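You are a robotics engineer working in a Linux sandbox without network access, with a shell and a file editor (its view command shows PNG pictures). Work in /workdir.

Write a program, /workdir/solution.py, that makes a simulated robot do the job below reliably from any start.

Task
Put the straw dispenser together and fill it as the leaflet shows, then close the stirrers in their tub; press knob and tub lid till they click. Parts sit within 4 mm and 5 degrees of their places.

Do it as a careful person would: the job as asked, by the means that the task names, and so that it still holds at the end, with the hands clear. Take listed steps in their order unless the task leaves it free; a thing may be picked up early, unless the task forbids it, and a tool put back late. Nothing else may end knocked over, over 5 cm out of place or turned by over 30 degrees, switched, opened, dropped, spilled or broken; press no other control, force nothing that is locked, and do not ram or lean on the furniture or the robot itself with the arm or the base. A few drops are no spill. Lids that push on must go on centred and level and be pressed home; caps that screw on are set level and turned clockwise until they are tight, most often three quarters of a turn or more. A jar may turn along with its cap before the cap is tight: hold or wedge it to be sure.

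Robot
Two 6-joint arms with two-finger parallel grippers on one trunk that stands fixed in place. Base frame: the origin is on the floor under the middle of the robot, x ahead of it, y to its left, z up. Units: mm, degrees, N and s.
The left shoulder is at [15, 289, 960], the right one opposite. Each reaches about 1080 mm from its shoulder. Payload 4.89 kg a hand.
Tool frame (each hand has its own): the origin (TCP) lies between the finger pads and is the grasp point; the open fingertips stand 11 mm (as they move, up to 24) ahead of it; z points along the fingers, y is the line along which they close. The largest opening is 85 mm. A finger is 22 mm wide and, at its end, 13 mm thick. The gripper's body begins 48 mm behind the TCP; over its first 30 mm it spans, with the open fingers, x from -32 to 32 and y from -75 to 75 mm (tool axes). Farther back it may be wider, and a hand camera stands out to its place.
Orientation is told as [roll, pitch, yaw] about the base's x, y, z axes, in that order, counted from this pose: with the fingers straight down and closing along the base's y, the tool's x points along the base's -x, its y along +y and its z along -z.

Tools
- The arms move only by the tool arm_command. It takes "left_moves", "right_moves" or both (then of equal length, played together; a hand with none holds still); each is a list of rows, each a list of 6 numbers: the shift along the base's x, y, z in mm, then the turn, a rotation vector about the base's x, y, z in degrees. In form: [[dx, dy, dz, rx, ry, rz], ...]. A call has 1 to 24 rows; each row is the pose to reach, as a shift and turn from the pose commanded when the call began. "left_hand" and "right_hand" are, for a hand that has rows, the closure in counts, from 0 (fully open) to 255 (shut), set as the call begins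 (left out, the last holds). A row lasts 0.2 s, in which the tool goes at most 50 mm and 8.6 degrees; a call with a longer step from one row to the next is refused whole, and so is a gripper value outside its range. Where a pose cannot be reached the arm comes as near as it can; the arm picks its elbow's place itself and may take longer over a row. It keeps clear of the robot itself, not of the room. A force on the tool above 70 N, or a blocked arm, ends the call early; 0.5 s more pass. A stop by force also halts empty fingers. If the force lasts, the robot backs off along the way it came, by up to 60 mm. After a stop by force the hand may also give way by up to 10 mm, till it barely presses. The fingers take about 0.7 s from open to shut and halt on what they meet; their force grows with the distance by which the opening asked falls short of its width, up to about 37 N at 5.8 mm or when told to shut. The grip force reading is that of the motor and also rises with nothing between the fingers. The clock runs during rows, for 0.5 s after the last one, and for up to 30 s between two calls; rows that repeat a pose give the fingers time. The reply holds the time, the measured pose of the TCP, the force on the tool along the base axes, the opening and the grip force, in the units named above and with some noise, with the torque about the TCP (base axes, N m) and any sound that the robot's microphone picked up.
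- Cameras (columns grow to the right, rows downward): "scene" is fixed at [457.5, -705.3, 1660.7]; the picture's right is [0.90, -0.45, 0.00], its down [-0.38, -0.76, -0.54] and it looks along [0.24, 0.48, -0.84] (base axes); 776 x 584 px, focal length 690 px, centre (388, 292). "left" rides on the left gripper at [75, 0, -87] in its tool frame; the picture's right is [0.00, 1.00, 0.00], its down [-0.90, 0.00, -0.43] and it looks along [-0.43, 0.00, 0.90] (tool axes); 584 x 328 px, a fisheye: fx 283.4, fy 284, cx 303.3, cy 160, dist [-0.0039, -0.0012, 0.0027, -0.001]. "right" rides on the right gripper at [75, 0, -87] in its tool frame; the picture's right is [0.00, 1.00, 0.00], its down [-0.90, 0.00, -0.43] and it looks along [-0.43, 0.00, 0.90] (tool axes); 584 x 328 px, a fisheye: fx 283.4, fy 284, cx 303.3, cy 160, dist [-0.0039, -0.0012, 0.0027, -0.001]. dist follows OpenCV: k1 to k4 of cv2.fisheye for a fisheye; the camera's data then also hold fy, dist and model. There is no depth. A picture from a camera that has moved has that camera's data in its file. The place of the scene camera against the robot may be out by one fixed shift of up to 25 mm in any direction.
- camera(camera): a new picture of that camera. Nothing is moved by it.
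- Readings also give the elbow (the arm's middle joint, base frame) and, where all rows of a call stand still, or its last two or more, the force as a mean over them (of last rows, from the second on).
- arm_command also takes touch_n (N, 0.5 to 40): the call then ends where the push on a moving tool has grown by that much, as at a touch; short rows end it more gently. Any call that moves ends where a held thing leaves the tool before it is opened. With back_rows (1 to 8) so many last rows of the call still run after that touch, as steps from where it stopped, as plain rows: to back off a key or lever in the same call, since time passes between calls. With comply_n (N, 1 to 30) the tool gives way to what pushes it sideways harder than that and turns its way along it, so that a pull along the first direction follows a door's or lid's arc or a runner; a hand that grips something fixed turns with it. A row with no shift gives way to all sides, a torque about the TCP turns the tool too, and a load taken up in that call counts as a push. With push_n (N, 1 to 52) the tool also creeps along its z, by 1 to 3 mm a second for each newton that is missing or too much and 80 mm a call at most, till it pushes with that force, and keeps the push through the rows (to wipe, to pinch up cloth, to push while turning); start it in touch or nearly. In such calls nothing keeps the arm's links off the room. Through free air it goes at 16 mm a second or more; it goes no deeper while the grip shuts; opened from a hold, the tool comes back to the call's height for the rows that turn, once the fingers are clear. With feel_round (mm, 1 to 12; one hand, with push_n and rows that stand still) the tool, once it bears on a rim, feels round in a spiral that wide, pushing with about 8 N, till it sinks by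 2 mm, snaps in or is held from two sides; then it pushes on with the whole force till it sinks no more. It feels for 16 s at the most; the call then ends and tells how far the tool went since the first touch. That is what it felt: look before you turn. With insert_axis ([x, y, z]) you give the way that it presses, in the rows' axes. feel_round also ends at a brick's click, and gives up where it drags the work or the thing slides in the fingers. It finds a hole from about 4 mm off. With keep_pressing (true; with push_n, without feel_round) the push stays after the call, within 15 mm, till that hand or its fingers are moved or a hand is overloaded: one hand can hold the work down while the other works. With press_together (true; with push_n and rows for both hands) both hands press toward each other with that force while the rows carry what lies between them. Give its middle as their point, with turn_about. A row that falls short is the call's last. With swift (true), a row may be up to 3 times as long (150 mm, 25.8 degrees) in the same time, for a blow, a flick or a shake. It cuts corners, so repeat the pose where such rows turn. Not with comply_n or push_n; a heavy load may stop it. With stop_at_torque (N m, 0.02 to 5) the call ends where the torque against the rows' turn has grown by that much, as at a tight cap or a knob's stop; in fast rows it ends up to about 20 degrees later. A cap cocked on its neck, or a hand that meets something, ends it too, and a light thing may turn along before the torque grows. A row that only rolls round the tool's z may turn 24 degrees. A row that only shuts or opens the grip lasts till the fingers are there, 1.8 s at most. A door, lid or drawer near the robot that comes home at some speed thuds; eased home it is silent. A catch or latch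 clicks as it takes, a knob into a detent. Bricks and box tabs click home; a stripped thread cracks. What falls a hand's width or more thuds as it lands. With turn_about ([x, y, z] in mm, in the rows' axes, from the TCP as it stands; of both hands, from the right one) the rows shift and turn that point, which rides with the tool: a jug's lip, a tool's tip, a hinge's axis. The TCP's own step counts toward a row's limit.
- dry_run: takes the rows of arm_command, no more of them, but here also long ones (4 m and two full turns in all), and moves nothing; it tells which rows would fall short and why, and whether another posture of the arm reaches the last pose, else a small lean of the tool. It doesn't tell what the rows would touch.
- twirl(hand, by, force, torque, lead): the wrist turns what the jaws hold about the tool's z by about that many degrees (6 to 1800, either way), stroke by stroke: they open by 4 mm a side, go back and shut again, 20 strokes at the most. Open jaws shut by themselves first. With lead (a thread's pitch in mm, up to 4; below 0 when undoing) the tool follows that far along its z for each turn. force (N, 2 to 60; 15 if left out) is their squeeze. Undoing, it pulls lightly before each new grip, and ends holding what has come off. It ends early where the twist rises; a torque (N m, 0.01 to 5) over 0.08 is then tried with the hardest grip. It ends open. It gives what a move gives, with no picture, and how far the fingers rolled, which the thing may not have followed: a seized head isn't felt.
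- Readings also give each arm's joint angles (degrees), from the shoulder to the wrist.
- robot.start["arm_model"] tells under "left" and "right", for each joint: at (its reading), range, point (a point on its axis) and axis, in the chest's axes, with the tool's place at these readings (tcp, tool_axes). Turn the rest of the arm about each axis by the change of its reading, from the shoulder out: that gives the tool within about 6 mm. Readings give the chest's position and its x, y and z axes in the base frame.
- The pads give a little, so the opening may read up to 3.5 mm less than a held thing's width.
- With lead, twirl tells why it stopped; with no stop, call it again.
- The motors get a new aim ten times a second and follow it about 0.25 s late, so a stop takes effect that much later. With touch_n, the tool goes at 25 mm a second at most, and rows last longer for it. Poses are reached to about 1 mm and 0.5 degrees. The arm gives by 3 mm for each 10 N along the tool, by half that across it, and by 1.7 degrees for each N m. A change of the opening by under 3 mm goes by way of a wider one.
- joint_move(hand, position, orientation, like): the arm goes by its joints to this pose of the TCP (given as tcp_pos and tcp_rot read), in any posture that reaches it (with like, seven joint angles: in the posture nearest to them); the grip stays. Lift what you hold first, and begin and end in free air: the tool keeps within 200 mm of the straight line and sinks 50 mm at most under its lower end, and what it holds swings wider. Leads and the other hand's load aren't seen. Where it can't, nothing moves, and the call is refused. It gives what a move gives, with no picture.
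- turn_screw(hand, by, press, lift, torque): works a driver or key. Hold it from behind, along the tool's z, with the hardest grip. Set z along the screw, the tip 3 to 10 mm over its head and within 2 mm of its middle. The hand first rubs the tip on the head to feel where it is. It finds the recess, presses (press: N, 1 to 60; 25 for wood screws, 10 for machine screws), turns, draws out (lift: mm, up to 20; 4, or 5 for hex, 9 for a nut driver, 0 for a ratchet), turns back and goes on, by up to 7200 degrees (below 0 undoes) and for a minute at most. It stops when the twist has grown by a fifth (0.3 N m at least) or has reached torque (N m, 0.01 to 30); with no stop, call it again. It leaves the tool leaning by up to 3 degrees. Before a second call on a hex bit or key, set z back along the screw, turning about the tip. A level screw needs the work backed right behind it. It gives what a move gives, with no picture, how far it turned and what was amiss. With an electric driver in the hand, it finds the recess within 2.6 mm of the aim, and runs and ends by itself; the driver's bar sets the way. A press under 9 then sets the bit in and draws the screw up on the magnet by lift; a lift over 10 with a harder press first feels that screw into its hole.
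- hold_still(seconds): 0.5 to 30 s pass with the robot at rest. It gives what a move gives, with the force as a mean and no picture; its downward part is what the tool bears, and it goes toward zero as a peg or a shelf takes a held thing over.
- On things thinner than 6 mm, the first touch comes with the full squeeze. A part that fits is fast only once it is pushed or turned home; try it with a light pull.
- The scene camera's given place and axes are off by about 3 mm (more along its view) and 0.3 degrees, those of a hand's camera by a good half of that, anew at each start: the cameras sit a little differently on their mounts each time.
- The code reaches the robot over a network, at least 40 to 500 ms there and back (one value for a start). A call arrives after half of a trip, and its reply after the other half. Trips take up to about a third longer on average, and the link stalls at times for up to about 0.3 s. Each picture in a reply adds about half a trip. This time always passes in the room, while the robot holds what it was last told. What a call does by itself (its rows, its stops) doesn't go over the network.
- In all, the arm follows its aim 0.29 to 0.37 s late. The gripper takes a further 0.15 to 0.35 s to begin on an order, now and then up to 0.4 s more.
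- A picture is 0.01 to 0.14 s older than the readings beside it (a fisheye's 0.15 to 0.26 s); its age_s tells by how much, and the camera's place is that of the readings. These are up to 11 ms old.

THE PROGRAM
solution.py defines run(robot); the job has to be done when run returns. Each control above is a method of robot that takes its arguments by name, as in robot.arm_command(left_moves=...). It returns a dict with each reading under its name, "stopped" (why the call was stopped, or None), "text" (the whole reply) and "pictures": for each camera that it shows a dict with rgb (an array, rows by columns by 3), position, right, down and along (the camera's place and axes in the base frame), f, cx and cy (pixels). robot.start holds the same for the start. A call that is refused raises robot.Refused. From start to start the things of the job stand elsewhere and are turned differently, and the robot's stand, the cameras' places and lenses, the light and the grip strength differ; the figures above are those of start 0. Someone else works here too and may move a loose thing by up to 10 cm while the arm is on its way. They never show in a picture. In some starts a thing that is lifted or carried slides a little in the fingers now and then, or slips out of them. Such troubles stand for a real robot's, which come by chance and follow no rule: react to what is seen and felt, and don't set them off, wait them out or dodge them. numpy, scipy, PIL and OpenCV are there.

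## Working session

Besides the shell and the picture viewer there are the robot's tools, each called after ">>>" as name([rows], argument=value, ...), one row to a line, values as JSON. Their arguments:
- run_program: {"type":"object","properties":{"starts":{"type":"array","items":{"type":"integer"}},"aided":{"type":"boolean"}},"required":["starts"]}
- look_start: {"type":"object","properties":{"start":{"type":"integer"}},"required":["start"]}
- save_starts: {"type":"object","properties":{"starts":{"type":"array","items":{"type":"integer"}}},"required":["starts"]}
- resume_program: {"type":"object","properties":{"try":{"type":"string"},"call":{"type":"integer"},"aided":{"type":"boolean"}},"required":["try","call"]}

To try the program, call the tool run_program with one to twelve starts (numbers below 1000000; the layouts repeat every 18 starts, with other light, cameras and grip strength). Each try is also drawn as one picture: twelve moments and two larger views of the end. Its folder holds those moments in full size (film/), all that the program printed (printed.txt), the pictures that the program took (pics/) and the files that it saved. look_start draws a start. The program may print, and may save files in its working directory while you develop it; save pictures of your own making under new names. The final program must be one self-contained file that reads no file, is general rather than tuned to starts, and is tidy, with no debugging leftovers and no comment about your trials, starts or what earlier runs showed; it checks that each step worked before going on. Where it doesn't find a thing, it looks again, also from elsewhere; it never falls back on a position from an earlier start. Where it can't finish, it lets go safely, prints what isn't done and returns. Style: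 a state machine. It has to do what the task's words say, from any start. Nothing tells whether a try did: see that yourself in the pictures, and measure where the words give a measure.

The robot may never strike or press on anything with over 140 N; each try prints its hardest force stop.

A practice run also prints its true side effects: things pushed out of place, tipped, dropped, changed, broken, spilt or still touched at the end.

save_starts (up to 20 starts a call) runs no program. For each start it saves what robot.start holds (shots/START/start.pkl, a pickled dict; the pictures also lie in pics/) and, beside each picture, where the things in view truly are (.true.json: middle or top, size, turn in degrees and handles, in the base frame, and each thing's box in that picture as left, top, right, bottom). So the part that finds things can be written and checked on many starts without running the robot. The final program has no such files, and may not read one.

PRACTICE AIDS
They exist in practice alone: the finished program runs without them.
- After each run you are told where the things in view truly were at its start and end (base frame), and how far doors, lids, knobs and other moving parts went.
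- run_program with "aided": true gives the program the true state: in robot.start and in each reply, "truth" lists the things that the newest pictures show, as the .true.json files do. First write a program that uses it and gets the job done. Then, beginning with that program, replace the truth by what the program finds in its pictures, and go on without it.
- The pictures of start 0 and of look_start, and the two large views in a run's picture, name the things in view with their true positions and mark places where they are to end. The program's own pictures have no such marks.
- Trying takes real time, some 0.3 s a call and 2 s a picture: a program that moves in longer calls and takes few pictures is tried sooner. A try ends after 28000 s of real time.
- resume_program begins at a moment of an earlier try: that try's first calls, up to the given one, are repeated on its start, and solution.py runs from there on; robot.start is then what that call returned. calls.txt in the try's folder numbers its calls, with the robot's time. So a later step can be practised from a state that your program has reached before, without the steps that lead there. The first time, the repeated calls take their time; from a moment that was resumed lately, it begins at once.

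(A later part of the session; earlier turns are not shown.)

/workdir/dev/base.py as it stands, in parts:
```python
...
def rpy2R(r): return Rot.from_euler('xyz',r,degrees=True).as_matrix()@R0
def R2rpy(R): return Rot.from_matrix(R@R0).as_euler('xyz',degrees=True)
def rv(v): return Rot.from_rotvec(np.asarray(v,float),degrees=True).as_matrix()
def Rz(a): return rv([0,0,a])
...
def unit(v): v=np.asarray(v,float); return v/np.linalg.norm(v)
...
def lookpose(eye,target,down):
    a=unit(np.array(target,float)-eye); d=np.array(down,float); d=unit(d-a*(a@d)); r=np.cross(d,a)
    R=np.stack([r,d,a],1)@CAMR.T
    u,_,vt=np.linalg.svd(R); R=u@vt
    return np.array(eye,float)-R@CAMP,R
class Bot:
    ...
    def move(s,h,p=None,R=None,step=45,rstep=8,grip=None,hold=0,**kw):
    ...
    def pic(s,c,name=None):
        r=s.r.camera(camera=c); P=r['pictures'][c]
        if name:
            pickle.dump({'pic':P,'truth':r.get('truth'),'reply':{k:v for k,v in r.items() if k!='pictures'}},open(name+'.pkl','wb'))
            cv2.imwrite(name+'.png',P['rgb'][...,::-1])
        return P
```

```bash
cd /workdir; ls -R runs; cat runs/002_start0/calls.txt; cut -c1-600 runs/002_start0/printed.txt | head -70; python3 -c "
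import cv2
im=cv2.imread('runs/002_start0/leaf0.png'); cv2.imwrite('v/a.png',cv2.resize(im,None,fx=3,fy=3,interpolation=cv2.INTER_CUBIC))"
```

```text
runs:
002_start0

runs/002_start0:
calls.txt
film
film.png
leaf0.pkl
leaf0.png
pics
printed.txt
sc0.pkl
sc0.png
solution.py

runs/002_start0/film:
00_0s.png
01_0s.png
02_6s.png
03_6s.png
04_6s.png
05_6s.png
06_7s.png
07_7s.png
08_7s.png
09_7s.png
10_7s.png
11_7s.png

runs/002_start0/pics:
000_left.json
000_left.png
000_right.json
000_right.png
000_scene.json
000_scene.png
005_right.json
005_right.png
006_scene.json
006_scene.png
1 2.5 s arm_command
2 2.9 s dry_run
3 5.7 s arm_command
4 6.1 s camera
5 6.6 s camera
dict_keys(['stopped', 'text', 't', 'left_tcp_pos', 'left_tcp_rot', 'left_ft_force', 'left_wrist_torque', 'left_opening', 'left_finger_force', 'left_joint angles', 'left_elbow', 'right_tcp_pos', 'right_tcp_rot', 'right_ft_force', 'right_wrist_torque', 'right_opening', 'right_finger_force', 'right_joint angles', 'right_elbow', 'chest position', 'chest axes', 'truth', 'pictures', 'arm_model'])
[{'name': 'dispenser case', 'centre': [757.0, -228.0, 802.0], 'size': [330.0, 126.0, 125.0], 'yaw': 3.0, 'tilt': 0, 'foot_top_z': [740.0, 865.0]}, {'name': 'jumbo straw', 'centre': [775.0, -484.0, 767.0], 'size': [10.0, 10.0, 197.0], 'yaw': -176.0, 'tilt': 90, 'foot_top_z': [761.0, 773.0]}, {'name': 'jumbo straw', 'centre': [744.0, -486.0, 767.0], 'size': [10.0, 10.0, 197.0], 'yaw': -176.0, 'tilt': 90, 'foot_top_z': [761.0, 773.0]}, {'name': 'jumbo straw', 'centre': [713.0, -489.0, 767.0], 'size': [10.0, 10.0, 197.0], 'yaw': -176.0, 'tilt': 90, 'foot_top_z': [761.0, 773.0]}, {'name': 'jumbo st
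t: 2.5
left_tcp_pos: [498.8, 399.8, 1099.1]
left_tcp_rot: [-0.2, -0.1, 0.0]
left_ft_force: [0.0, 1.0, -1.2]
left_wrist_torque: [-0.03, -0.02, -0.01]
left_opening: 84.9
left_finger_force: 0.0
left_joint angles: [-15.2, -9.8, 0.0, 105.3, 95.6, 89.8, -15.2]
left_elbow: [-6.0, 396.0, 1378.5]
right_tcp_pos: [505.5, -319.5, 1061.8]
right_tcp_rot: [0.0, 0.0, 0.0]
right_ft_force: [-0.2, -0.2, 0.4]
right_wrist_torque: [0.0, 0.03, 0.02]
right_opening: 85.2
right_finger_force: 0.0
right_joint angles: [-4.4, -6.4, 0.0, 108.0, 101.6, 90.0, -4.4]
right_elbow: [14.6, -409.0, 1380.7]
left joints allow a turn about the tool's z of: [160.0, -190.0]
chest position: [-0.1, 0.1, 959.9]
chest axes: [[1.0, 0.0001, 0.0], [-0.0001, 1.0, 0.0], [0.0, 0.0, 1.0]]
dict_keys(['stopped', 'text', 't', 'left_tcp_pos', 'left_tcp_rot', 'left_ft_force', 'left_wrist_torque', 'left_opening', 'left_finger_force', 'left_joint angles', 'left_elbow', 'right_tcp_pos', 'right_tcp_rot', 'right_ft_force', 'right_wrist_torque', 'right_opening', 'right_finger_force', 'right_joint angles', 'right_elbow', "left joints allow a turn about the tool's z of", 'chest position', 'chest axes', 'truth', 'pictures']) []
{'stopped': None, 'text': 'right hand would fall short: row 2 (row 2: joint 3 at its end (1 is at the shoulder); short by 299.0 mm and 0.0 degrees; no clear posture reaches the last pose from here)', 'right hand would fall short': 'row 2 (row 2: joint 3 at its end (1 is at the shoulder); short by 299.0 mm and 0.0 degrees; no clear posture reaches the last pose from here)', 'truth': [{'name': 'dispenser case', 'centre': [757.0, -228.0, 802.0], 'size': [330.0, 126.0, 125.0], 'yaw': 3.0, 'tilt': 0, 'foot_top_z': [740.0, 865.0]}, {'name': 'jumbo straw', 'centre': [775.0, -484.0, 767.0], 'size': [1
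[ 859.00903356 -200.         1043.79184342] [  0.         -30.86210605   0.        ]
t: 5.7
left_tcp_pos: [499.4, 400.4, 1099.0]
left_tcp_rot: [0.0, 0.0, 0.0]
left_ft_force: [-0.4, 0.8, 0.8]
left_wrist_torque: [0.01, 0.0, -0.01]
left_opening: 84.9
left_finger_force: 0.1
left_joint angles: [-15.2, -9.7, 0.0, 105.2, 95.6, 90.0, -15.2]
left_elbow: [-4.6, 396.5, 1378.4]
right_tcp_pos: [857.6, -199.0, 1044.0]
right_tcp_rot: [0.0, -30.4, 0.2]
right_ft_force: [0.2, 0.0, 0.3]
right_wrist_torque: [-0.02, 0.01, -0.05]
right_opening: 85.2
right_finger_force: 0.1
right_joint angles: [7.2, 33.6, 0.0, 73.0, 136.8, 93.6, 6.0]
right_elbow: [292.2, -384.4, 1312.5]
right joints allow a turn about the tool's z of: [160.0, -180.0]
chest position: [-0.0, 0.1, 959.9]
chest axes: [[1.0, 0.0001, 0.0], [-0.0001, 1.0, 0.0], [0.0, 0.0, 1.0]]
```

View /workdir/runs/002_start0/film.png

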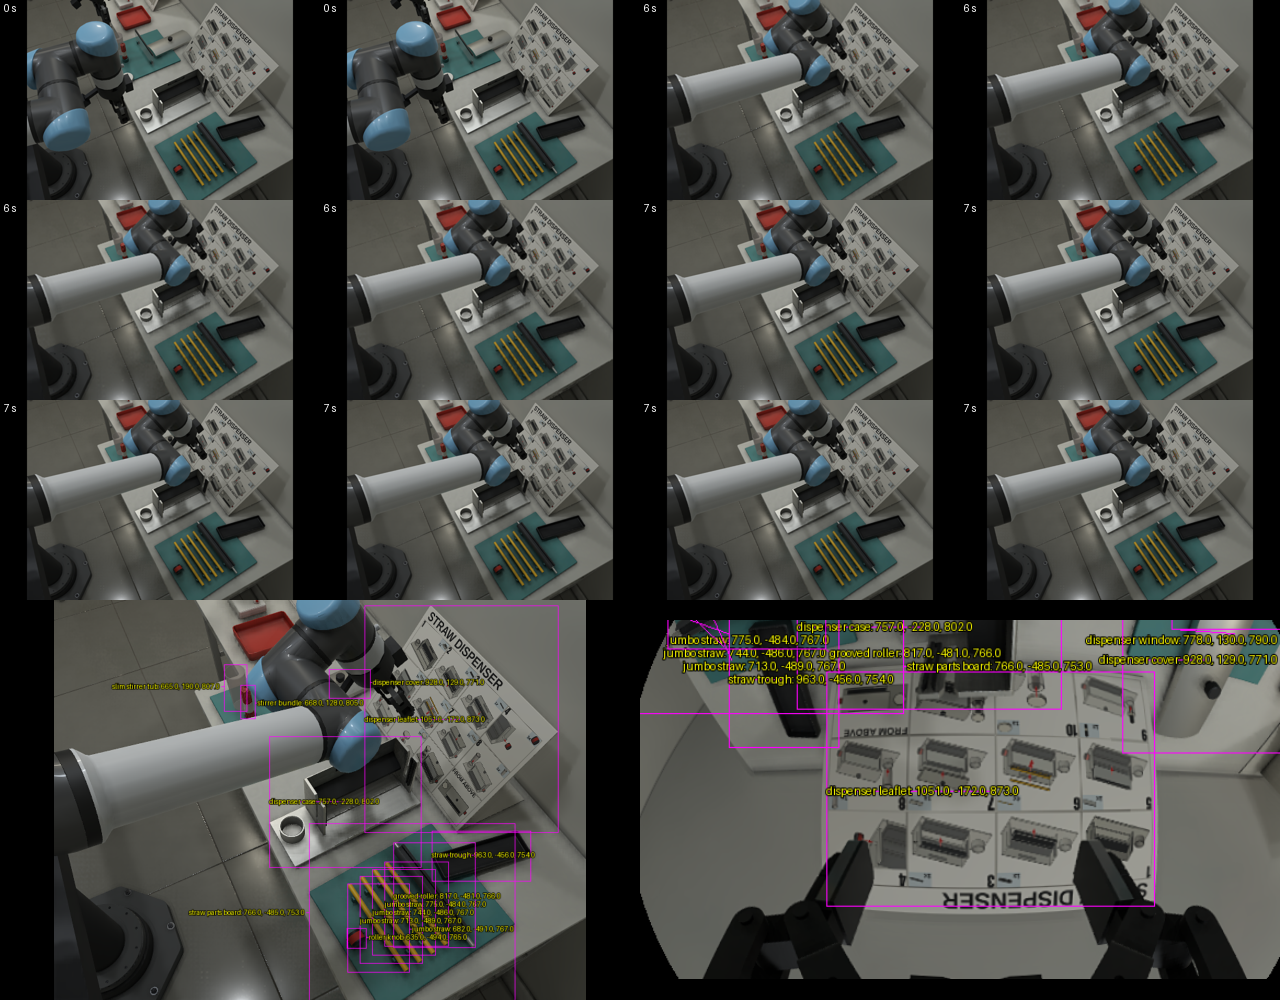

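View /workdir/v/a.png

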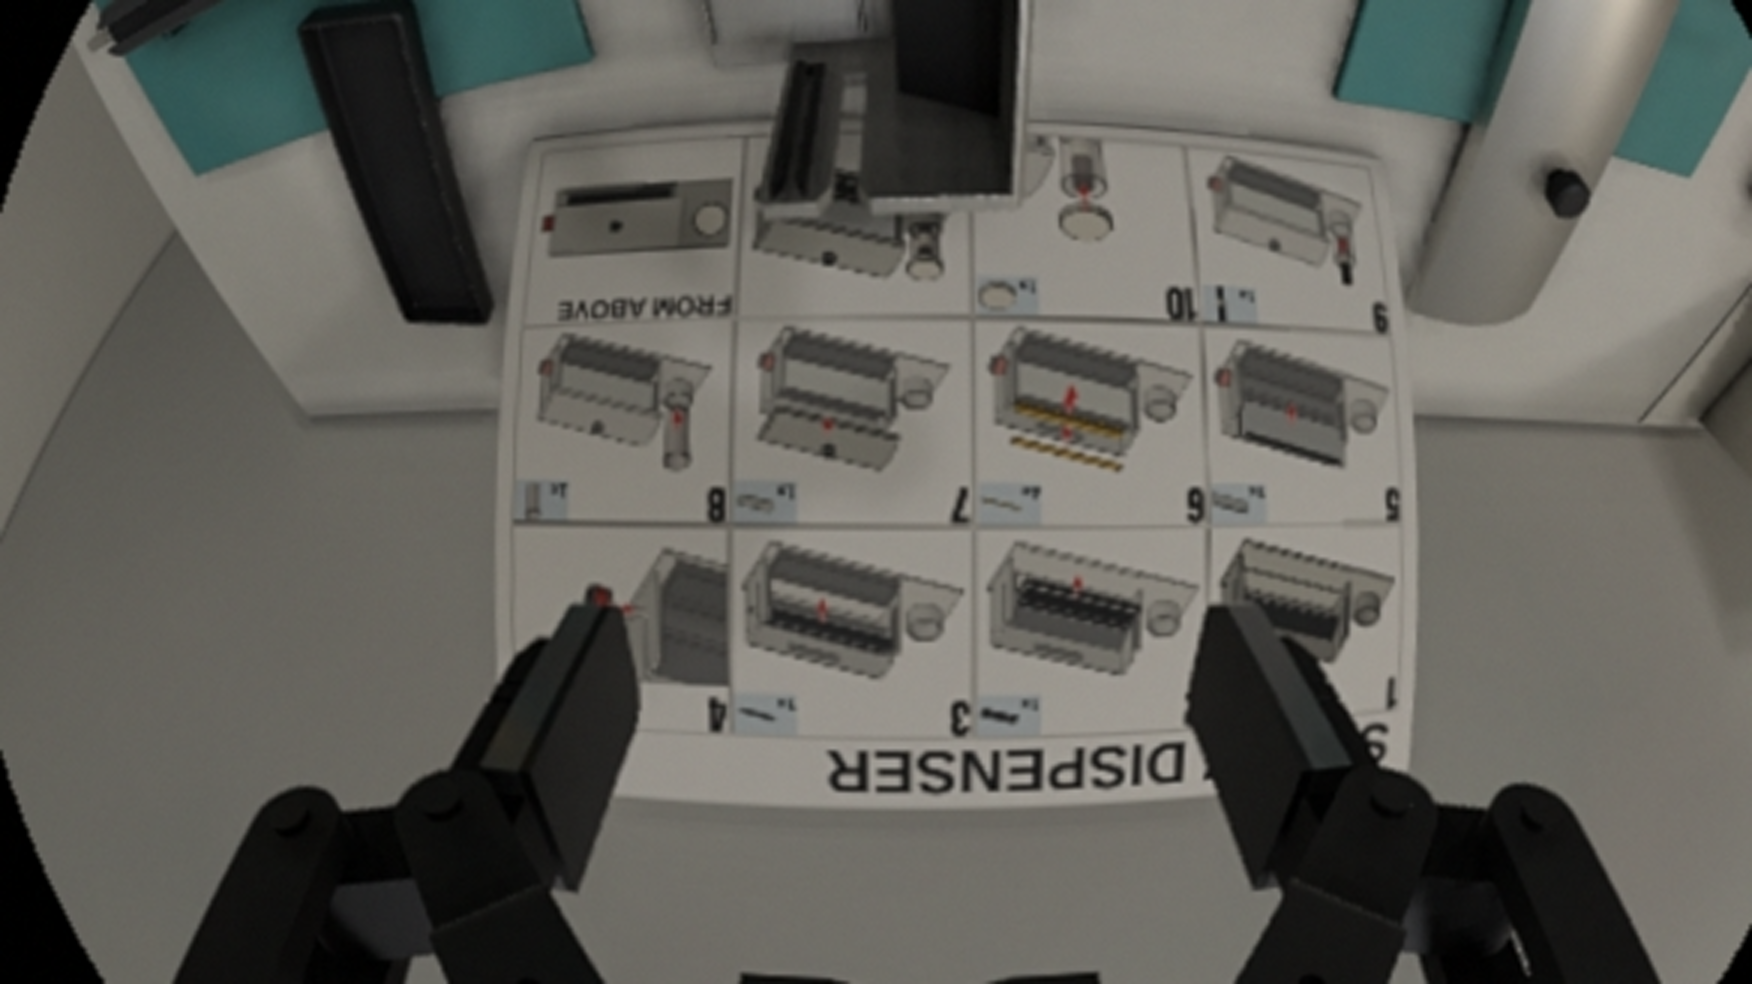

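```bash
cd /workdir; cat > dev/e2.py <<'EOF'
def run(robot):
    b=Bot(robot)
    b.move('left',[500,450,1100]); b.move('right',[540,-300,1150])
    # leaflet
    n=np.array([-np.cos(np.radians(30)),0,0.5]); up=np.array([0.5,0,np.cos(np.radians(30))])
    o=np.array([823,-24,740.])
    k=0
    for v in (235,150,70):
        for y in (-130,0,130):
            t=o+up*v+[0,y,0]
            d=unit(n+up*0.55)
            eye=t+d*165
            p,R=lookpose(eye,t,[0,0,1])
            print(k,p,R2rpy(R))
            b.move('right',p,R,hold=2); b.pic('right','leaf%d'%k); k+=1
EOF
cat dev/base.py dev/e2.py > solution.py
```

```text
(no output)
```

>>> run_program(starts=[13], aided=true)

```text
start 13: the program ran to its end; ended at 22 s after 20 calls; force stops 0; side effects: none; picture: runs/003_start13/film.png
truly, at the start (base frame, mm): dispenser case middle [594.0, -75.0, 802.0], turned -54.0 degrees; jumbo straw middle [634.0, -395.0, 767.0], turned -180.0 degrees; jumbo straw middle [603.0, -395.0, 767.0], turned -180.0 degrees; jumbo straw middle [572.0, -395.0, 767.0], turned -180.0 degrees; jumbo straw middle [541.0, -395.0, 767.0], turned -180.0 degrees; straw trough middle [747.0, -395.0, 756.0], turned -90.0 degrees; grooved roller middle [676.0, -395.0, 766.0], turned 0.0 degrees; dispenser window middle [640.0, 255.0, 790.0], turned -90.0 degrees; dispenser cover middle [734.0, 239.0, 771.0], turned 81.0 degrees; slim stirrer tub middle [551.0, 358.0, 807.0], turned 158.0 degrees; stirrer bundle middle [530.0, 255.0, 805.0], turned -90.0 degrees; roller knob middle [494.0, -395.0, 765.0], turned 0.0 degrees; slim tub lid middle [530.0, 167.0, 754.0], turned -90.0 degrees; tub parts board middle [625.0, 255.0, 755.0], turned -90.0 degrees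; straw parts board middle [625.0, -395.0, 753.0], turned -90.0 degrees; dispenser leaflet middle [919.0, -24.0, 873.0], turned -91.0 degrees
truly, at the end (base frame, mm): dispenser case middle [594.0, -75.0, 802.0], turned -54.0 degrees; jumbo straw middle [634.0, -395.0, 767.0], turned -180.0 degrees; jumbo straw middle [603.0, -395.0, 767.0], turned -180.0 degrees; jumbo straw middle [572.0, -395.0, 767.0], turned -180.0 degrees; jumbo straw middle [541.0, -395.0, 767.0], turned -180.0 degrees; straw trough middle [747.0, -395.0, 756.0], turned -90.0 degrees; grooved roller middle [676.0, -395.0, 766.0], turned 0.0 degrees; dispenser window middle [640.0, 255.0, 790.0], turned -90.0 degrees; dispenser cover middle [734.0, 239.0, 771.0], turned 81.0 degrees; slim stirrer tub middle [551.0, 358.0, 807.0], turned 158.0 degrees; stirrer bundle middle [530.0, 255.0, 805.0], turned -90.0 degrees; roller knob middle [494.0, -395.0, 765.0], turned 0.0 degrees; slim tub lid middle [530.0, 167.0, 754.0], turned -90.0 degrees; dispenser leaflet middle [919.0, -24.0, 873.0], turned -91.0 degrees; straw parts board middle [625.0, -395.0, 753.0], turned -90.0 degrees; scrap tray middle [685.0, 510.0, 755.0], turned -90.0 degrees
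4.          931.99431925] [ 0.         -5.74137983  0.        ]
off right [ -17.4 -245.9    4.8] 0.5 t: 11.4
left_tcp_pos: [500.0, 448.1, 1098.7]
left_tcp_rot: [0.0, 0.0, 0.1]
left_ft_force: [1.2, -0.2, 0.1]
left_mean force: [0.15, 0.02, 0.1]
left_wrist_torque: [-0.01, -0.03, 0.01]
left_opening: 85.1
left_finger_force: 0.0
left_joint angles: [-21.4, -9.5, 0.0, 105.1, 95.6, 90.0, -21.3]
left_elbow: 
4 [895.87923936 -24.         931.99431925] [ 0.         -5.74137983  0.        ]
off right [ -18.7 -245.4    3.9] 0.4 t: 13.2
left_tcp_pos: [499.9, 448.1, 1098.7]
left_tcp_rot: [0.0, 0.0, 0.1]
left_ft_force: [-0.1, 0.3, 0.1]
left_mean force: [0.14, -0.14, -0.14]
left_wrist_torque: [-0.01, 0.03, 0.01]
left_opening: 85.1
left_finger_force: 0.2
left_joint angles: [-21.3, -9.5, 0.0, 105.1, 95.6, 90.0, -21.3]
left_elbow
5 [895.87923936 106.         931.99431925] [ 0.         -5.74137983  0.        ]
off right [ -17.5 -245.3    3.5] 0.4 t: 15.0
left_tcp_pos: [499.8, 447.9, 1098.9]
left_tcp_rot: [0.0, 0.0, 0.1]
left_ft_force: [0.0, -0.5, 0.0]
left_mean force: [0.12, 0.07, 0.07]
left_wrist_torque: [0.01, -0.02, -0.01]
left_opening: 85.1
left_finger_force: 0.1
left_joint angles: [-21.3, -9.5, 0.0, 105.1, 95.6, 90.0, -21.3]
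left_elbow:
6 [ 855.87923936 -154.          862.71228695] [ 0.         -5.74137983  0.        ]
off right [ -20.  -246.7    4.1] 0.5 t: 17.7
left_tcp_pos: [499.9, 447.8, 1098.8]
left_tcp_rot: [0.0, 0.0, 0.0]
left_ft_force: [0.6, -0.8, 0.5]
left_mean force: [0.35, 0.25, -0.09]
left_wrist_torque: [0.02, 0.0, 0.03]
left_opening: 85.1
left_finger_force: 0.2
left_joint angles: [-21.3, -9.5, 0.0, 105.1, 95.6, 90.0, -21.3]
left_elbow: [
7 [855.87923936 -24.         862.71228695] [ 0.         -5.74137983  0.        ]
off right [ -20.1 -247.     2.9] 0.4 t: 19.5
left_tcp_pos: [499.8, 447.8, 1098.9]
left_tcp_rot: [0.0, 0.0, 0.1]
left_ft_force: [0.0, 0.7, -0.1]
left_mean force: [-0.33, -0.02, 0.12]
left_wrist_torque: [-0.01, 0.01, -0.01]
left_opening: 85.1
left_finger_force: 0.1
left_joint angles: [-21.3, -9.5, 0.0, 105.1, 95.6, 90.0, -21.3]
left_elbo
8 [855.87923936 106.         862.71228695] [ 0.         -5.74137983  0.        ]
off right [ -18.4 -245.7    5.3] 0.4 t: 21.4
left_tcp_pos: [499.8, 447.8, 1098.9]
left_tcp_rot: [0.0, 0.0, 0.1]
left_ft_force: [-0.5, -0.9, -0.1]
left_mean force: [0.39, -0.07, -0.08]
left_wrist_torque: [0.02, 0.0, 0.03]
left_opening: 85.1
left_finger_force: 0.1
left_joint angles: [-21.3, -9.5, 0.0, 105.1, 95.6, 90.0, -21.3]
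left_elbow
```

```bash
cd /workdir; ls runs; cat > dev/mont.py <<'EOF'
import sys,cv2,numpy as np
# mont.py out cols scale rot files...
out=sys.argv[1]; cols=int(sys.argv[2]); sc=float(sys.argv[3]); opt=sys.argv[4]; fs=sys.argv[5:]
ims=[]
for f in fs:
    im=cv2.imread(f)
    if 'r' in opt: im=im[::-1,::-1]
    if 'g' in opt: im=(255*(im/255.)**0.6).astype(np.uint8)
    im=cv2.resize(im,None,fx=sc,fy=sc,interpolation=cv2.INTER_CUBIC if sc>1 else cv2.INTER_AREA)
    cv2.putText(im,'/'.join(f.split('/')[-2:])[:-4],(5,15),0,0.5,(0,255,255),1); ims.append(im)
H=max(i.shape[0] for i in ims); W=max(i.shape[1] for i in ims); rows=-(-len(ims)//cols)
M=np.zeros((H*rows,W*cols,3),np.uint8)
for k,i in enumerate(ims): M[k//cols*H:k//cols*H+i.shape[0],k%cols*W:k%cols*W+i.shape[1]]=i
cv2.imwrite(out,M)
EOF
d=$(ls -d runs/* | tail -1); python3 dev/mont.py v/a.png 3 1.3 r $d/leaf{2,1,0,5,4,3,8,7,6}.png
```

```text
002_start0
003_start13
```

View /workdir/v/a.png

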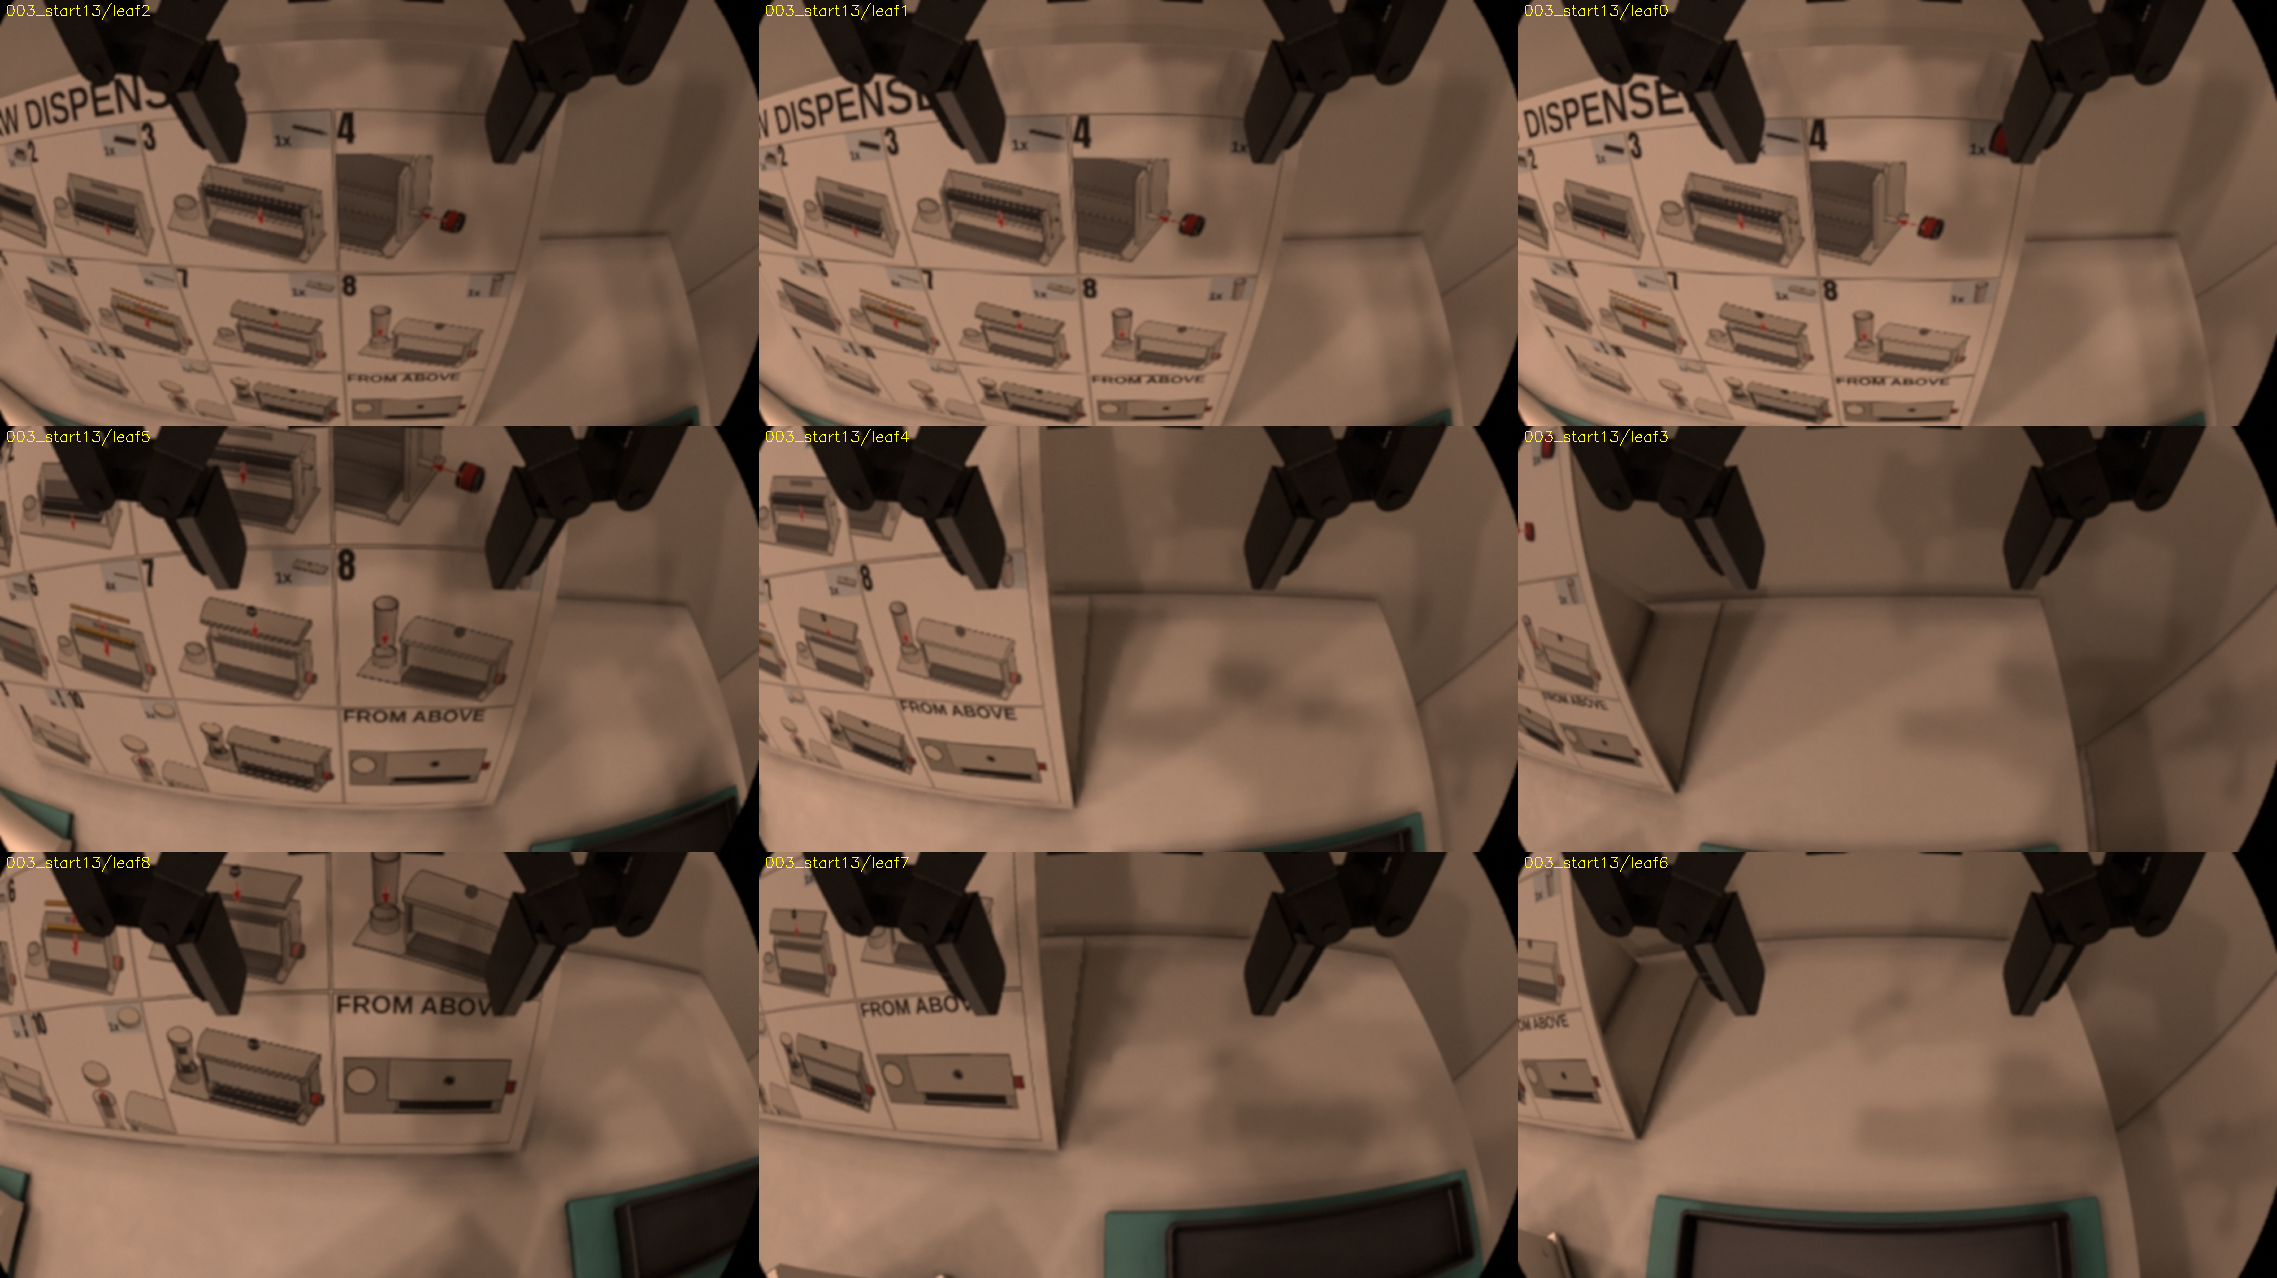

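```bash
cd /workdir; python3 -c "
import pickle
for k in range(4):
    d=pickle.load(open(f'runs/003_start13/leaf{k}.pkl','rb')); print(d['reply']['right_tcp_pos'],d['reply']['right_joint angles'])
print(d['reply']['text'])
"; grep -n -E "^[0-9] |^off|STOP" runs/003_start13/printed.txt | cut -c1-150
```

```text
1:0 [ 938.37923936 -154.         1005.60647858] [ 0.         -5.74137983  0.        ]
2:off right [-16.2  -6.2   4. ] 0.1 t: 6.5
12:1 [ 938.37923936  -24.         1005.60647858] [ 0.         -5.74137983  0.        ]
13:off right [ -18.4 -126.     3.4] 0.3 t: 7.6
23:2 [ 938.37923936  106.         1005.60647858] [ 0.         -5.74137983  0.        ]
24:off right [ -20.2 -245.3    2.2] 0.5 t: 8.6
34:3 [ 895.87923936 -154.          931.99431925] [ 0.         -5.74137983  0.        ]
35:off right [ -17.4 -245.9    4.8] 0.5 t: 11.4
45:4 [895.87923936 -24.         931.99431925] [ 0.         -5.74137983  0.        ]
46:off right [ -18.7 -245.4    3.9] 0.4 t: 13.2
56:5 [895.87923936 106.         931.99431925] [ 0.         -5.74137983  0.        ]
57:off right [ -17.5 -245.3    3.5] 0.4 t: 15.0
67:6 [ 855.87923936 -154.          862.71228695] [ 0.         -5.74137983  0.        ]
68:off right [ -20.  -246.7    4.1] 0.5 t: 17.7
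78:7 [855.87923936 -24.         862.71228695] [ 0.         -5.74137983  0.        ]
79:off right [ -20.1 -247.     2.9] 0.4 t: 19.5
89:8 [855.87923936 106.         862.71228695] [ 0.         -5.74137983  0.        ]
90:off right [ -18.4 -245.7    5.3] 0.4 t: 21.4Traceback (most recent call last):
  File "<string>", line 4, in <module>
    d=pickle.load(open(f'runs/003_start13/leaf{k}.pkl','rb')); print(d['reply']['right_tcp_pos'],d['reply']['right_joint angles'])
                                                                     ~~~~~~~~~~^^^^^^^^^^^^^^^^^
KeyError: 'right_tcp_pos'
```

```bash
cd /workdir; python3 dev/mont.py v/a.png 2 2 rg runs/003_start13/leaf{1,8}.png; python3 - <<'EOF'
import pickle,numpy as np,sys
sys.path.insert(0,'dev')
from base import *
np.set_printoptions(precision=2,suppress=True,linewidth=150)
for s in (0,1,5,11):
  st=pickle.load(open(f'shots/{s}/start.pkl','rb'))
  for h in ('left','right'):
    m=st['arm_model'][h]
    q0=np.array(m['at']);P=np.array(m['point']);A=np.array(m['axis'])
    # go to reference angles
    ref=np.array([0,0,0,90,90,90,0.])
    R=np.eye(3);t=np.zeros(3);pts=[];ax=[]
    for i in range(7):
        if i==2: continue
        a=R@A[i];p=R@P[i]+t;pts.append(p);ax.append(a)
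        Q=rv(unit(a)*(ref[i]-q0[i])); R=Q@R;t=Q@(t-p)+p
    print(s,h,np.array(pts).round(1).tolist(),np.array(ax).round(3).tolist(),R@m['tcp']+t,(R@np.array(m['tool_axes']).T).T.round(3).tolist())
    print('   ',np.array(st[h+'_tcp_pos'])-m['tcp']-np.array(st['chest position']), m['range'])
EOF
```

```text
0 left [[60.0, 420.0, 0.0], [60.0, 282.0, 0.0], [60.0, 413.0, 425.0], [452.1, 413.0, 425.0], [452.0, 286.0, 425.0], [552.0, 286.0, 325.0]] [[0.0, 0.0, -1.0], [0.0, 1.0, 0.0], [0.0, 1.0, 0.0], [-0.0, -1.0, -0.0], [1.0, -0.0, -0.0], [0.0, -0.0, 1.0]] [551.95 285.97 182.87] [[-1.0, -0.0, 0.0], [-0.0, 1.0, 0.0], [-0.0, 0.0, -1.0]]
    [ 0.2 -0.   0.2] [[-170.0, 170.0], [-95.0, 112.0], [0.0, 0.0], [2.0, 164.0], [-66.0, 273.0], [-170.0, 170.0], [-175.0, 175.0]]
0 right [[60.0, -420.0, 0.0], [60.0, -282.0, 0.0], [60.0, -413.0, 425.0], [451.9, -413.0, 425.0], [452.0, -286.0, 425.0], [552.0, -286.0, 325.0]] [[0.0, 0.0, 1.0], [0.0, 1.0, 0.0], [0.0, 1.0, 0.0], [-0.0, -1.0, 0.0], [-1.0, 0.0, -0.0], [0.0, 0.0, -1.0]] [ 552.01 -286.01  182.95] [[-1.0, 0.0, -0.0], [-0.0, 1.0, 0.0], [0.0, 0.0, -1.0]]
    [ 0.2 -0.2  0.1] [[-170.0, 170.0], [-95.0, 112.0], [0.0, 0.0], [2.0, 164.0], [-66.0, 273.0], [-170.0, 170.0], [-175.0, 175.0]]
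1 left [[60.0, 420.0, 0.0], [60.0, 282.0, 0.0], [60.0, 413.0, 425.0], [452.0, 413.0, 425.0], [451.9, 285.9, 425.0], [552.0, 286.0, 325.0]] [[0.0, 0.0, -1.0], [0.0, 1.0, 0.0], [0.0, 1.0, -0.0], [-0.0, -1.0, -0.0], [1.0, -0.0, -0.0], [0.0, -0.0, 1.0]] [552.01 286.02 183.  ] [[-1.0, -0.0, 0.0], [-0.0, 1.0, 0.0], [-0.0, 0.0, -1.0]]
    [0.1 0.  0. ] [[-170.0, 170.0], [-95.0, 112.0], [0.0, 0.0], [2.0, 164.0], [-66.0, 273.0], [-170.0, 170.0], [-175.0, 175.0]]
1 right [[60.0, -420.0, 0.0], [60.0, -282.0, 0.0], [60.0, -413.0, 425.0], [452.0, -413.0, 425.0], [452.0, -286.0, 425.0], [552.0, -286.0, 325.0]] [[0.0, 0.0, 1.0], [0.0, 1.0, 0.0], [0.0, 1.0, -0.0], [-0.0, -1.0, 0.0], [-1.0, 0.0, 0.0], [-0.0, -0.0, -1.0]] [ 552.   -286.    182.95] [[-1.0, 0.0, 0.0], [0.0, 1.0, -0.0], [-0.0, -0.0, -1.0]]
    [0.2 0.1 0. ] [[-170.0, 170.0], [-95.0, 112.0], [0.0, 0.0], [2.0, 164.0], [-66.0, 273.0], [-170.0, 170.0], [-175.0, 175.0]]
5 left [[60.0, 420.0, 0.0], [60.0, 282.0, 0.0], [60.0, 413.0, 425.0], [452.0, 413.0, 425.0], [452.0, 286.1, 425.0], [552.1, 286.0, 325.0]] [[0.0, 0.0, -1.0], [-0.0, 1.0, 0.0], [-0.0, 1.0, 0.0], [0.0, -1.0, -0.0], [1.0, 0.0, -0.0], [0.0, -0.0, 1.0]] [551.97 286.05 182.95] [[-1.0, -0.0, 0.0], [-0.0, 1.0, 0.0], [-0.0, 0.0, -1.0]]
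    [-0.2  0.3 -0.1] [[-170.0, 170.0], [-95.0, 112.0], [0.0, 0.0], [2.0, 164.0], [-66.0, 273.0], [-170.0, 170.0], [-175.0, 175.0]]
5 right [[60.0, -420.0, 0.0], [60.0, -282.0, 0.0], [60.0, -413.0, 425.0], [452.0, -413.0, 425.0], [452.0, -286.0, 425.0], [552.0, -286.0, 325.1]] [[0.0, 0.0, 1.0], [0.0, 1.0, 0.0], [0.0, 1.0, -0.0], [-0.0, -1.0, -0.0], [-1.0, 0.0, -0.0], [0.0, 0.0, -1.0]] [ 551.97 -285.99  182.97] [[-1.0, -0.0, -0.0], [-0.0, 1.0, 0.0], [0.0, 0.0, -1.0]]
    [0.2 0.2 0.2] [[-170.0, 170.0], [-95.0, 112.0], [0.0, 0.0], [2.0, 164.0], [-66.0, 273.0], [-170.0, 170.0], [-175.0, 175.0]]
11 left [[60.0, 420.0, 0.0], [60.0, 282.0, 0.0], [60.0, 413.0, 425.0], [452.0, 413.0, 425.0], [452.0, 286.0, 425.0], [552.0, 286.0, 325.0]] [[0.0, 0.0, -1.0], [-0.0, 1.0, 0.0], [-0.0, 1.0, 0.0], [0.0, -1.0, 0.0], [1.0, 0.0, -0.0], [0.0, -0.0, 1.0]] [551.96 285.99 182.96] [[-1.0, -0.0, 0.0], [-0.0, 1.0, 0.0], [-0.0, 0.0, -1.0]]
    [0.1 0.4 0.4] [[-170.0, 170.0], [-95.0, 112.0], [0.0, 0.0], [2.0, 164.0], [-66.0, 273.0], [-170.0, 170.0], [-175.0, 175.0]]
11 right [[60.0, -420.0, 0.0], [60.0, -282.0, 0.0], [60.0, -413.0, 425.0], [452.0, -413.0, 425.0], [452.0, -286.0, 425.0], [552.0, -285.9, 325.0]] [[0.0, 0.0, 1.0], [-0.0, 1.0, 0.0], [-0.0, 1.0, -0.0], [0.0, -1.0, 0.0], [-1.0, -0.0, 0.0], [0.0, -0.0, -1.0]] [ 551.99 -286.01  182.94] [[-1.0, -0.0, -0.0], [-0.0, 1.0, -0.0], [0.0, -0.0, -1.0]]
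    [0.1 0.6 0.2] [[-170.0, 170.0], [-95.0, 112.0], [0.0, 0.0], [2.0, 164.0], [-66.0, 273.0], [-170.0, 170.0], [-175.0, 175.0]]
```

View /workdir/v/a.png

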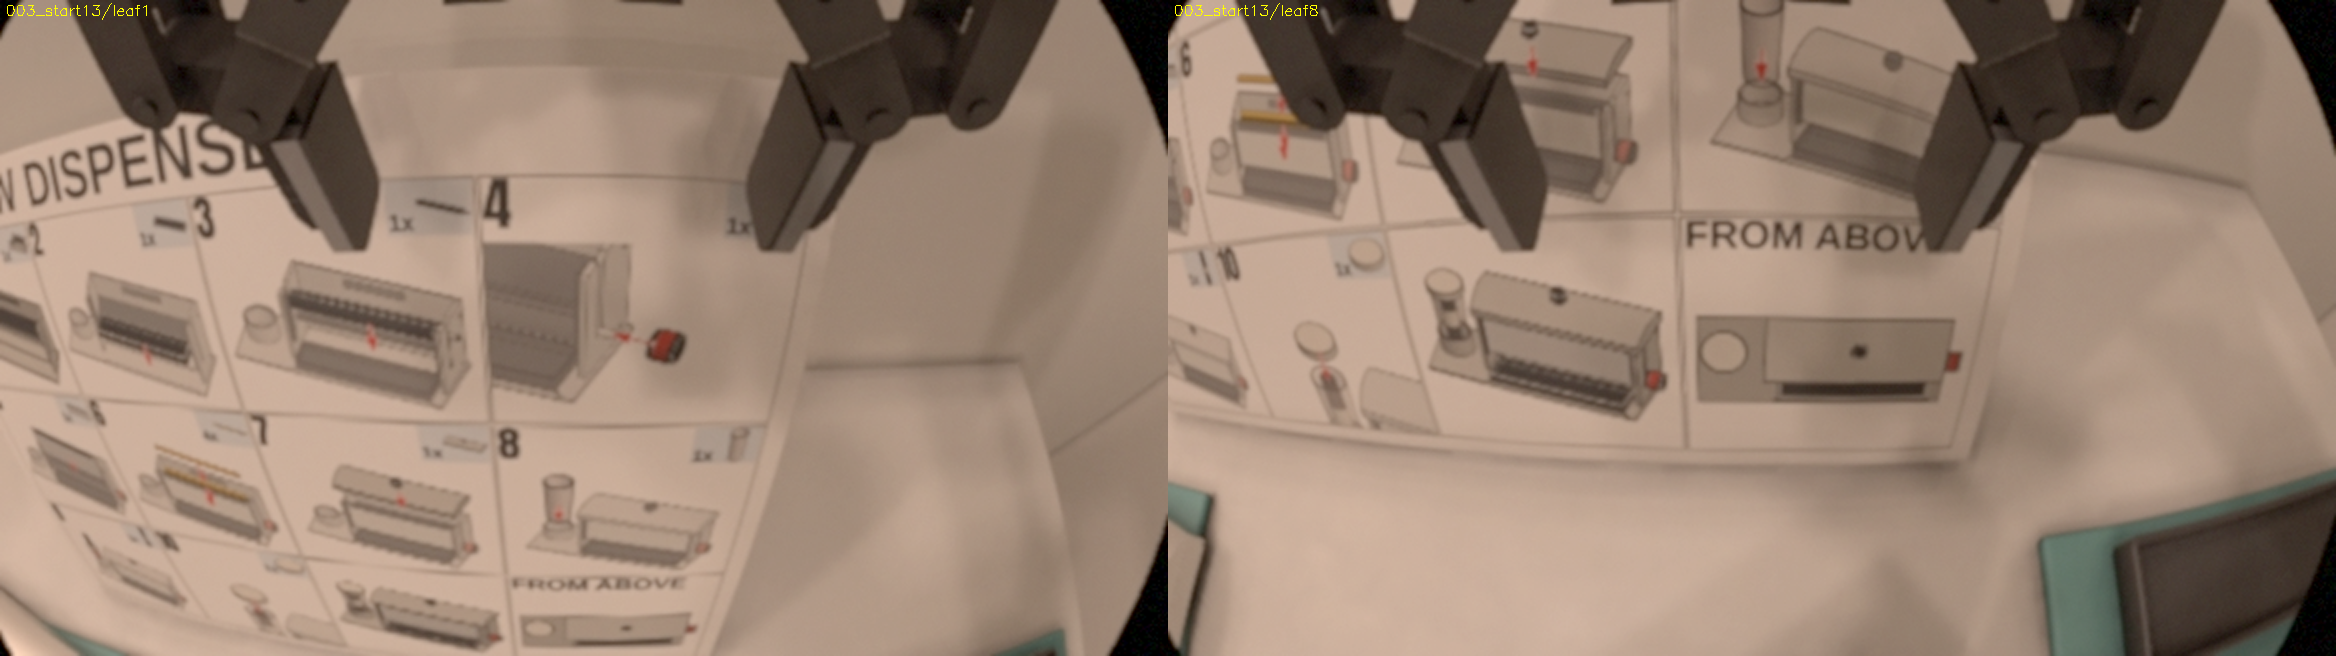

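```bash
cd /workdir; cat >> dev/base.py <<'EOF'
LIM=np.array([[-170,170],[-95,112],[2,164],[-66,273],[-170,170],[-175,175]],float)
def ik(h,p,R):
    M=np.diag([1,-1.,1]) if h=='left' else np.eye(3)
    z=M@R[:,2]; x=M@R[:,0]; W=M@np.asarray(p,float)-242*z-[60,-420,960]
    rho=np.hypot(W[0],W[1])
    if rho<140: return None
    q1=np.arctan2(W[1],W[0])-np.arcsin(134/rho)
    ex=np.array([np.cos(q1),np.sin(q1),0]); ey=np.array([-np.sin(q1),np.cos(q1),0])
    a=np.cross(z,ey); s=np.linalg.norm(a)
    if s<1e-3: return None
    a/=s; V=W-100*a; r,hh=V@ex,V[2]
    c=(r*r+hh*hh-425**2-392**2)/(2*425*392)
    if abs(c)>1: return None
    e=np.arccos(c); q2=np.arctan2(r,hh)-np.arctan2(392*np.sin(e),425+392*np.cos(e))
    q5=q2+e+np.arctan2(a[2],a@ex)
    q6=np.arccos(z@ey)
    q7=np.arctan2(np.cross(-a,x)@z,-a@x)
    return np.degrees([q1,q2,e,q5,q6,q7])
def ok(h,p,R,m=3):
    q=ik(h,p,R)
    return q is not None and (q>LIM[:,0]+m).all() and (q<LIM[:,1]-m).all() and q[2]>15
EOF
python3 - <<'EOF'
import pickle,numpy as np,sys
sys.path.insert(0,'dev')
from base import *
np.set_printoptions(precision=1,suppress=True,linewidth=150)
st=pickle.load(open(f'shots/0/start.pkl','rb'))
for h in ('left','right'):
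    print(ik(h,st[h+'_tcp_pos'],rpy2R(st[h+'_tcp_rot'])),st[h+'_joint angles'])
print(ik('right',[857.6, -199.0, 1044.0],rpy2R([0.0, -30.4, 0.2])),[7.2, 33.6, 0.0, 73.0, 136.8, 93.6, 6.0])
EOF
cat > dev/e3.py <<'EOF'
def run(robot):
    b=Bot(robot)
    T={t['name']:t for t in robot.start['truth']}
    b.move('left',[400,500,1100])
    c=T['dispenser case']; C=Rz(c['yaw']); o=np.array(c['centre'][:2]+[740.])
    def shot(name,eye,tgt,down,h='right',safe=1000):
        p,R=lookpose(o+C@eye,o+C@tgt,C@np.array(down,float))
        print(name,np.round(p),np.round(R2rpy(R)),ik(h,p,R))
        if not ok(h,p,R): print('  no'); return
        cur=b.p[h].copy(); 
        if cur[2]<safe: b.move(h,[cur[0],cur[1],safe])
        y0=R2rpy(b.R[h])[2]; y1=R2rpy(R)[2]
        q0=ik(h,b.p[h],b.R[h]); q1=ik(h,p,R)
        if abs(q1[5]-q0[5])>150: b.move(h,None,b.R[h]@rv([0,0,(q1[5]-q0[5])/2]))
        b.move(h,[p[0],p[1],max(safe,p[2])],R)
        b.move(h,p,R,hold=2); b.pic(h,name)
    shot('top',[0,0,330],[0,0.1,0],[0,1,0])
    shot('top2',[0,0,330],[0,0.1,0],[0,-1,0])
    shot('topk',[140,0,260],[140,0.1,0],[0,1,0])
    shot('topr',[-80,0,260],[-80,0.1,0],[0,1,0])
    shot('ink',[20,-10,230],[150,0,70],[0,0,1])
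    shot('inr',[50,-10,230],[-70,0,70],[0,0,1])
    shot('outk',[300,0,170],[160,0,70],[0,0,1])
    shot('front',[40,-190,190],[40,0,40],[0,0,1])
    shot('frontk',[60,-160,150],[150,0,60],[0,0,1])
    shot('frontr',[0,-160,150],[-80,0,60],[0,0,1])
    shot('outr',[-220,-30,230],[-90,0,60],[0,0,1])
EOF
cat dev/base.py dev/e3.py > solution.py
```

```text
[18.9 18.1 81.6 99.6 90.  18.9] [19.0, 18.0, 0.0, 81.6, 99.6, 90.0, 19.0]
[ -4.4  -6.4 108.  101.6  90.   -4.4] [-4.4, -6.4, 0.0, 108.0, 101.6, 90.0, -4.4]
[  7.2  33.6  72.9 136.7  93.5   6.1] [7.2, 33.6, 0.0, 73.0, 136.8, 93.6, 6.0]
```

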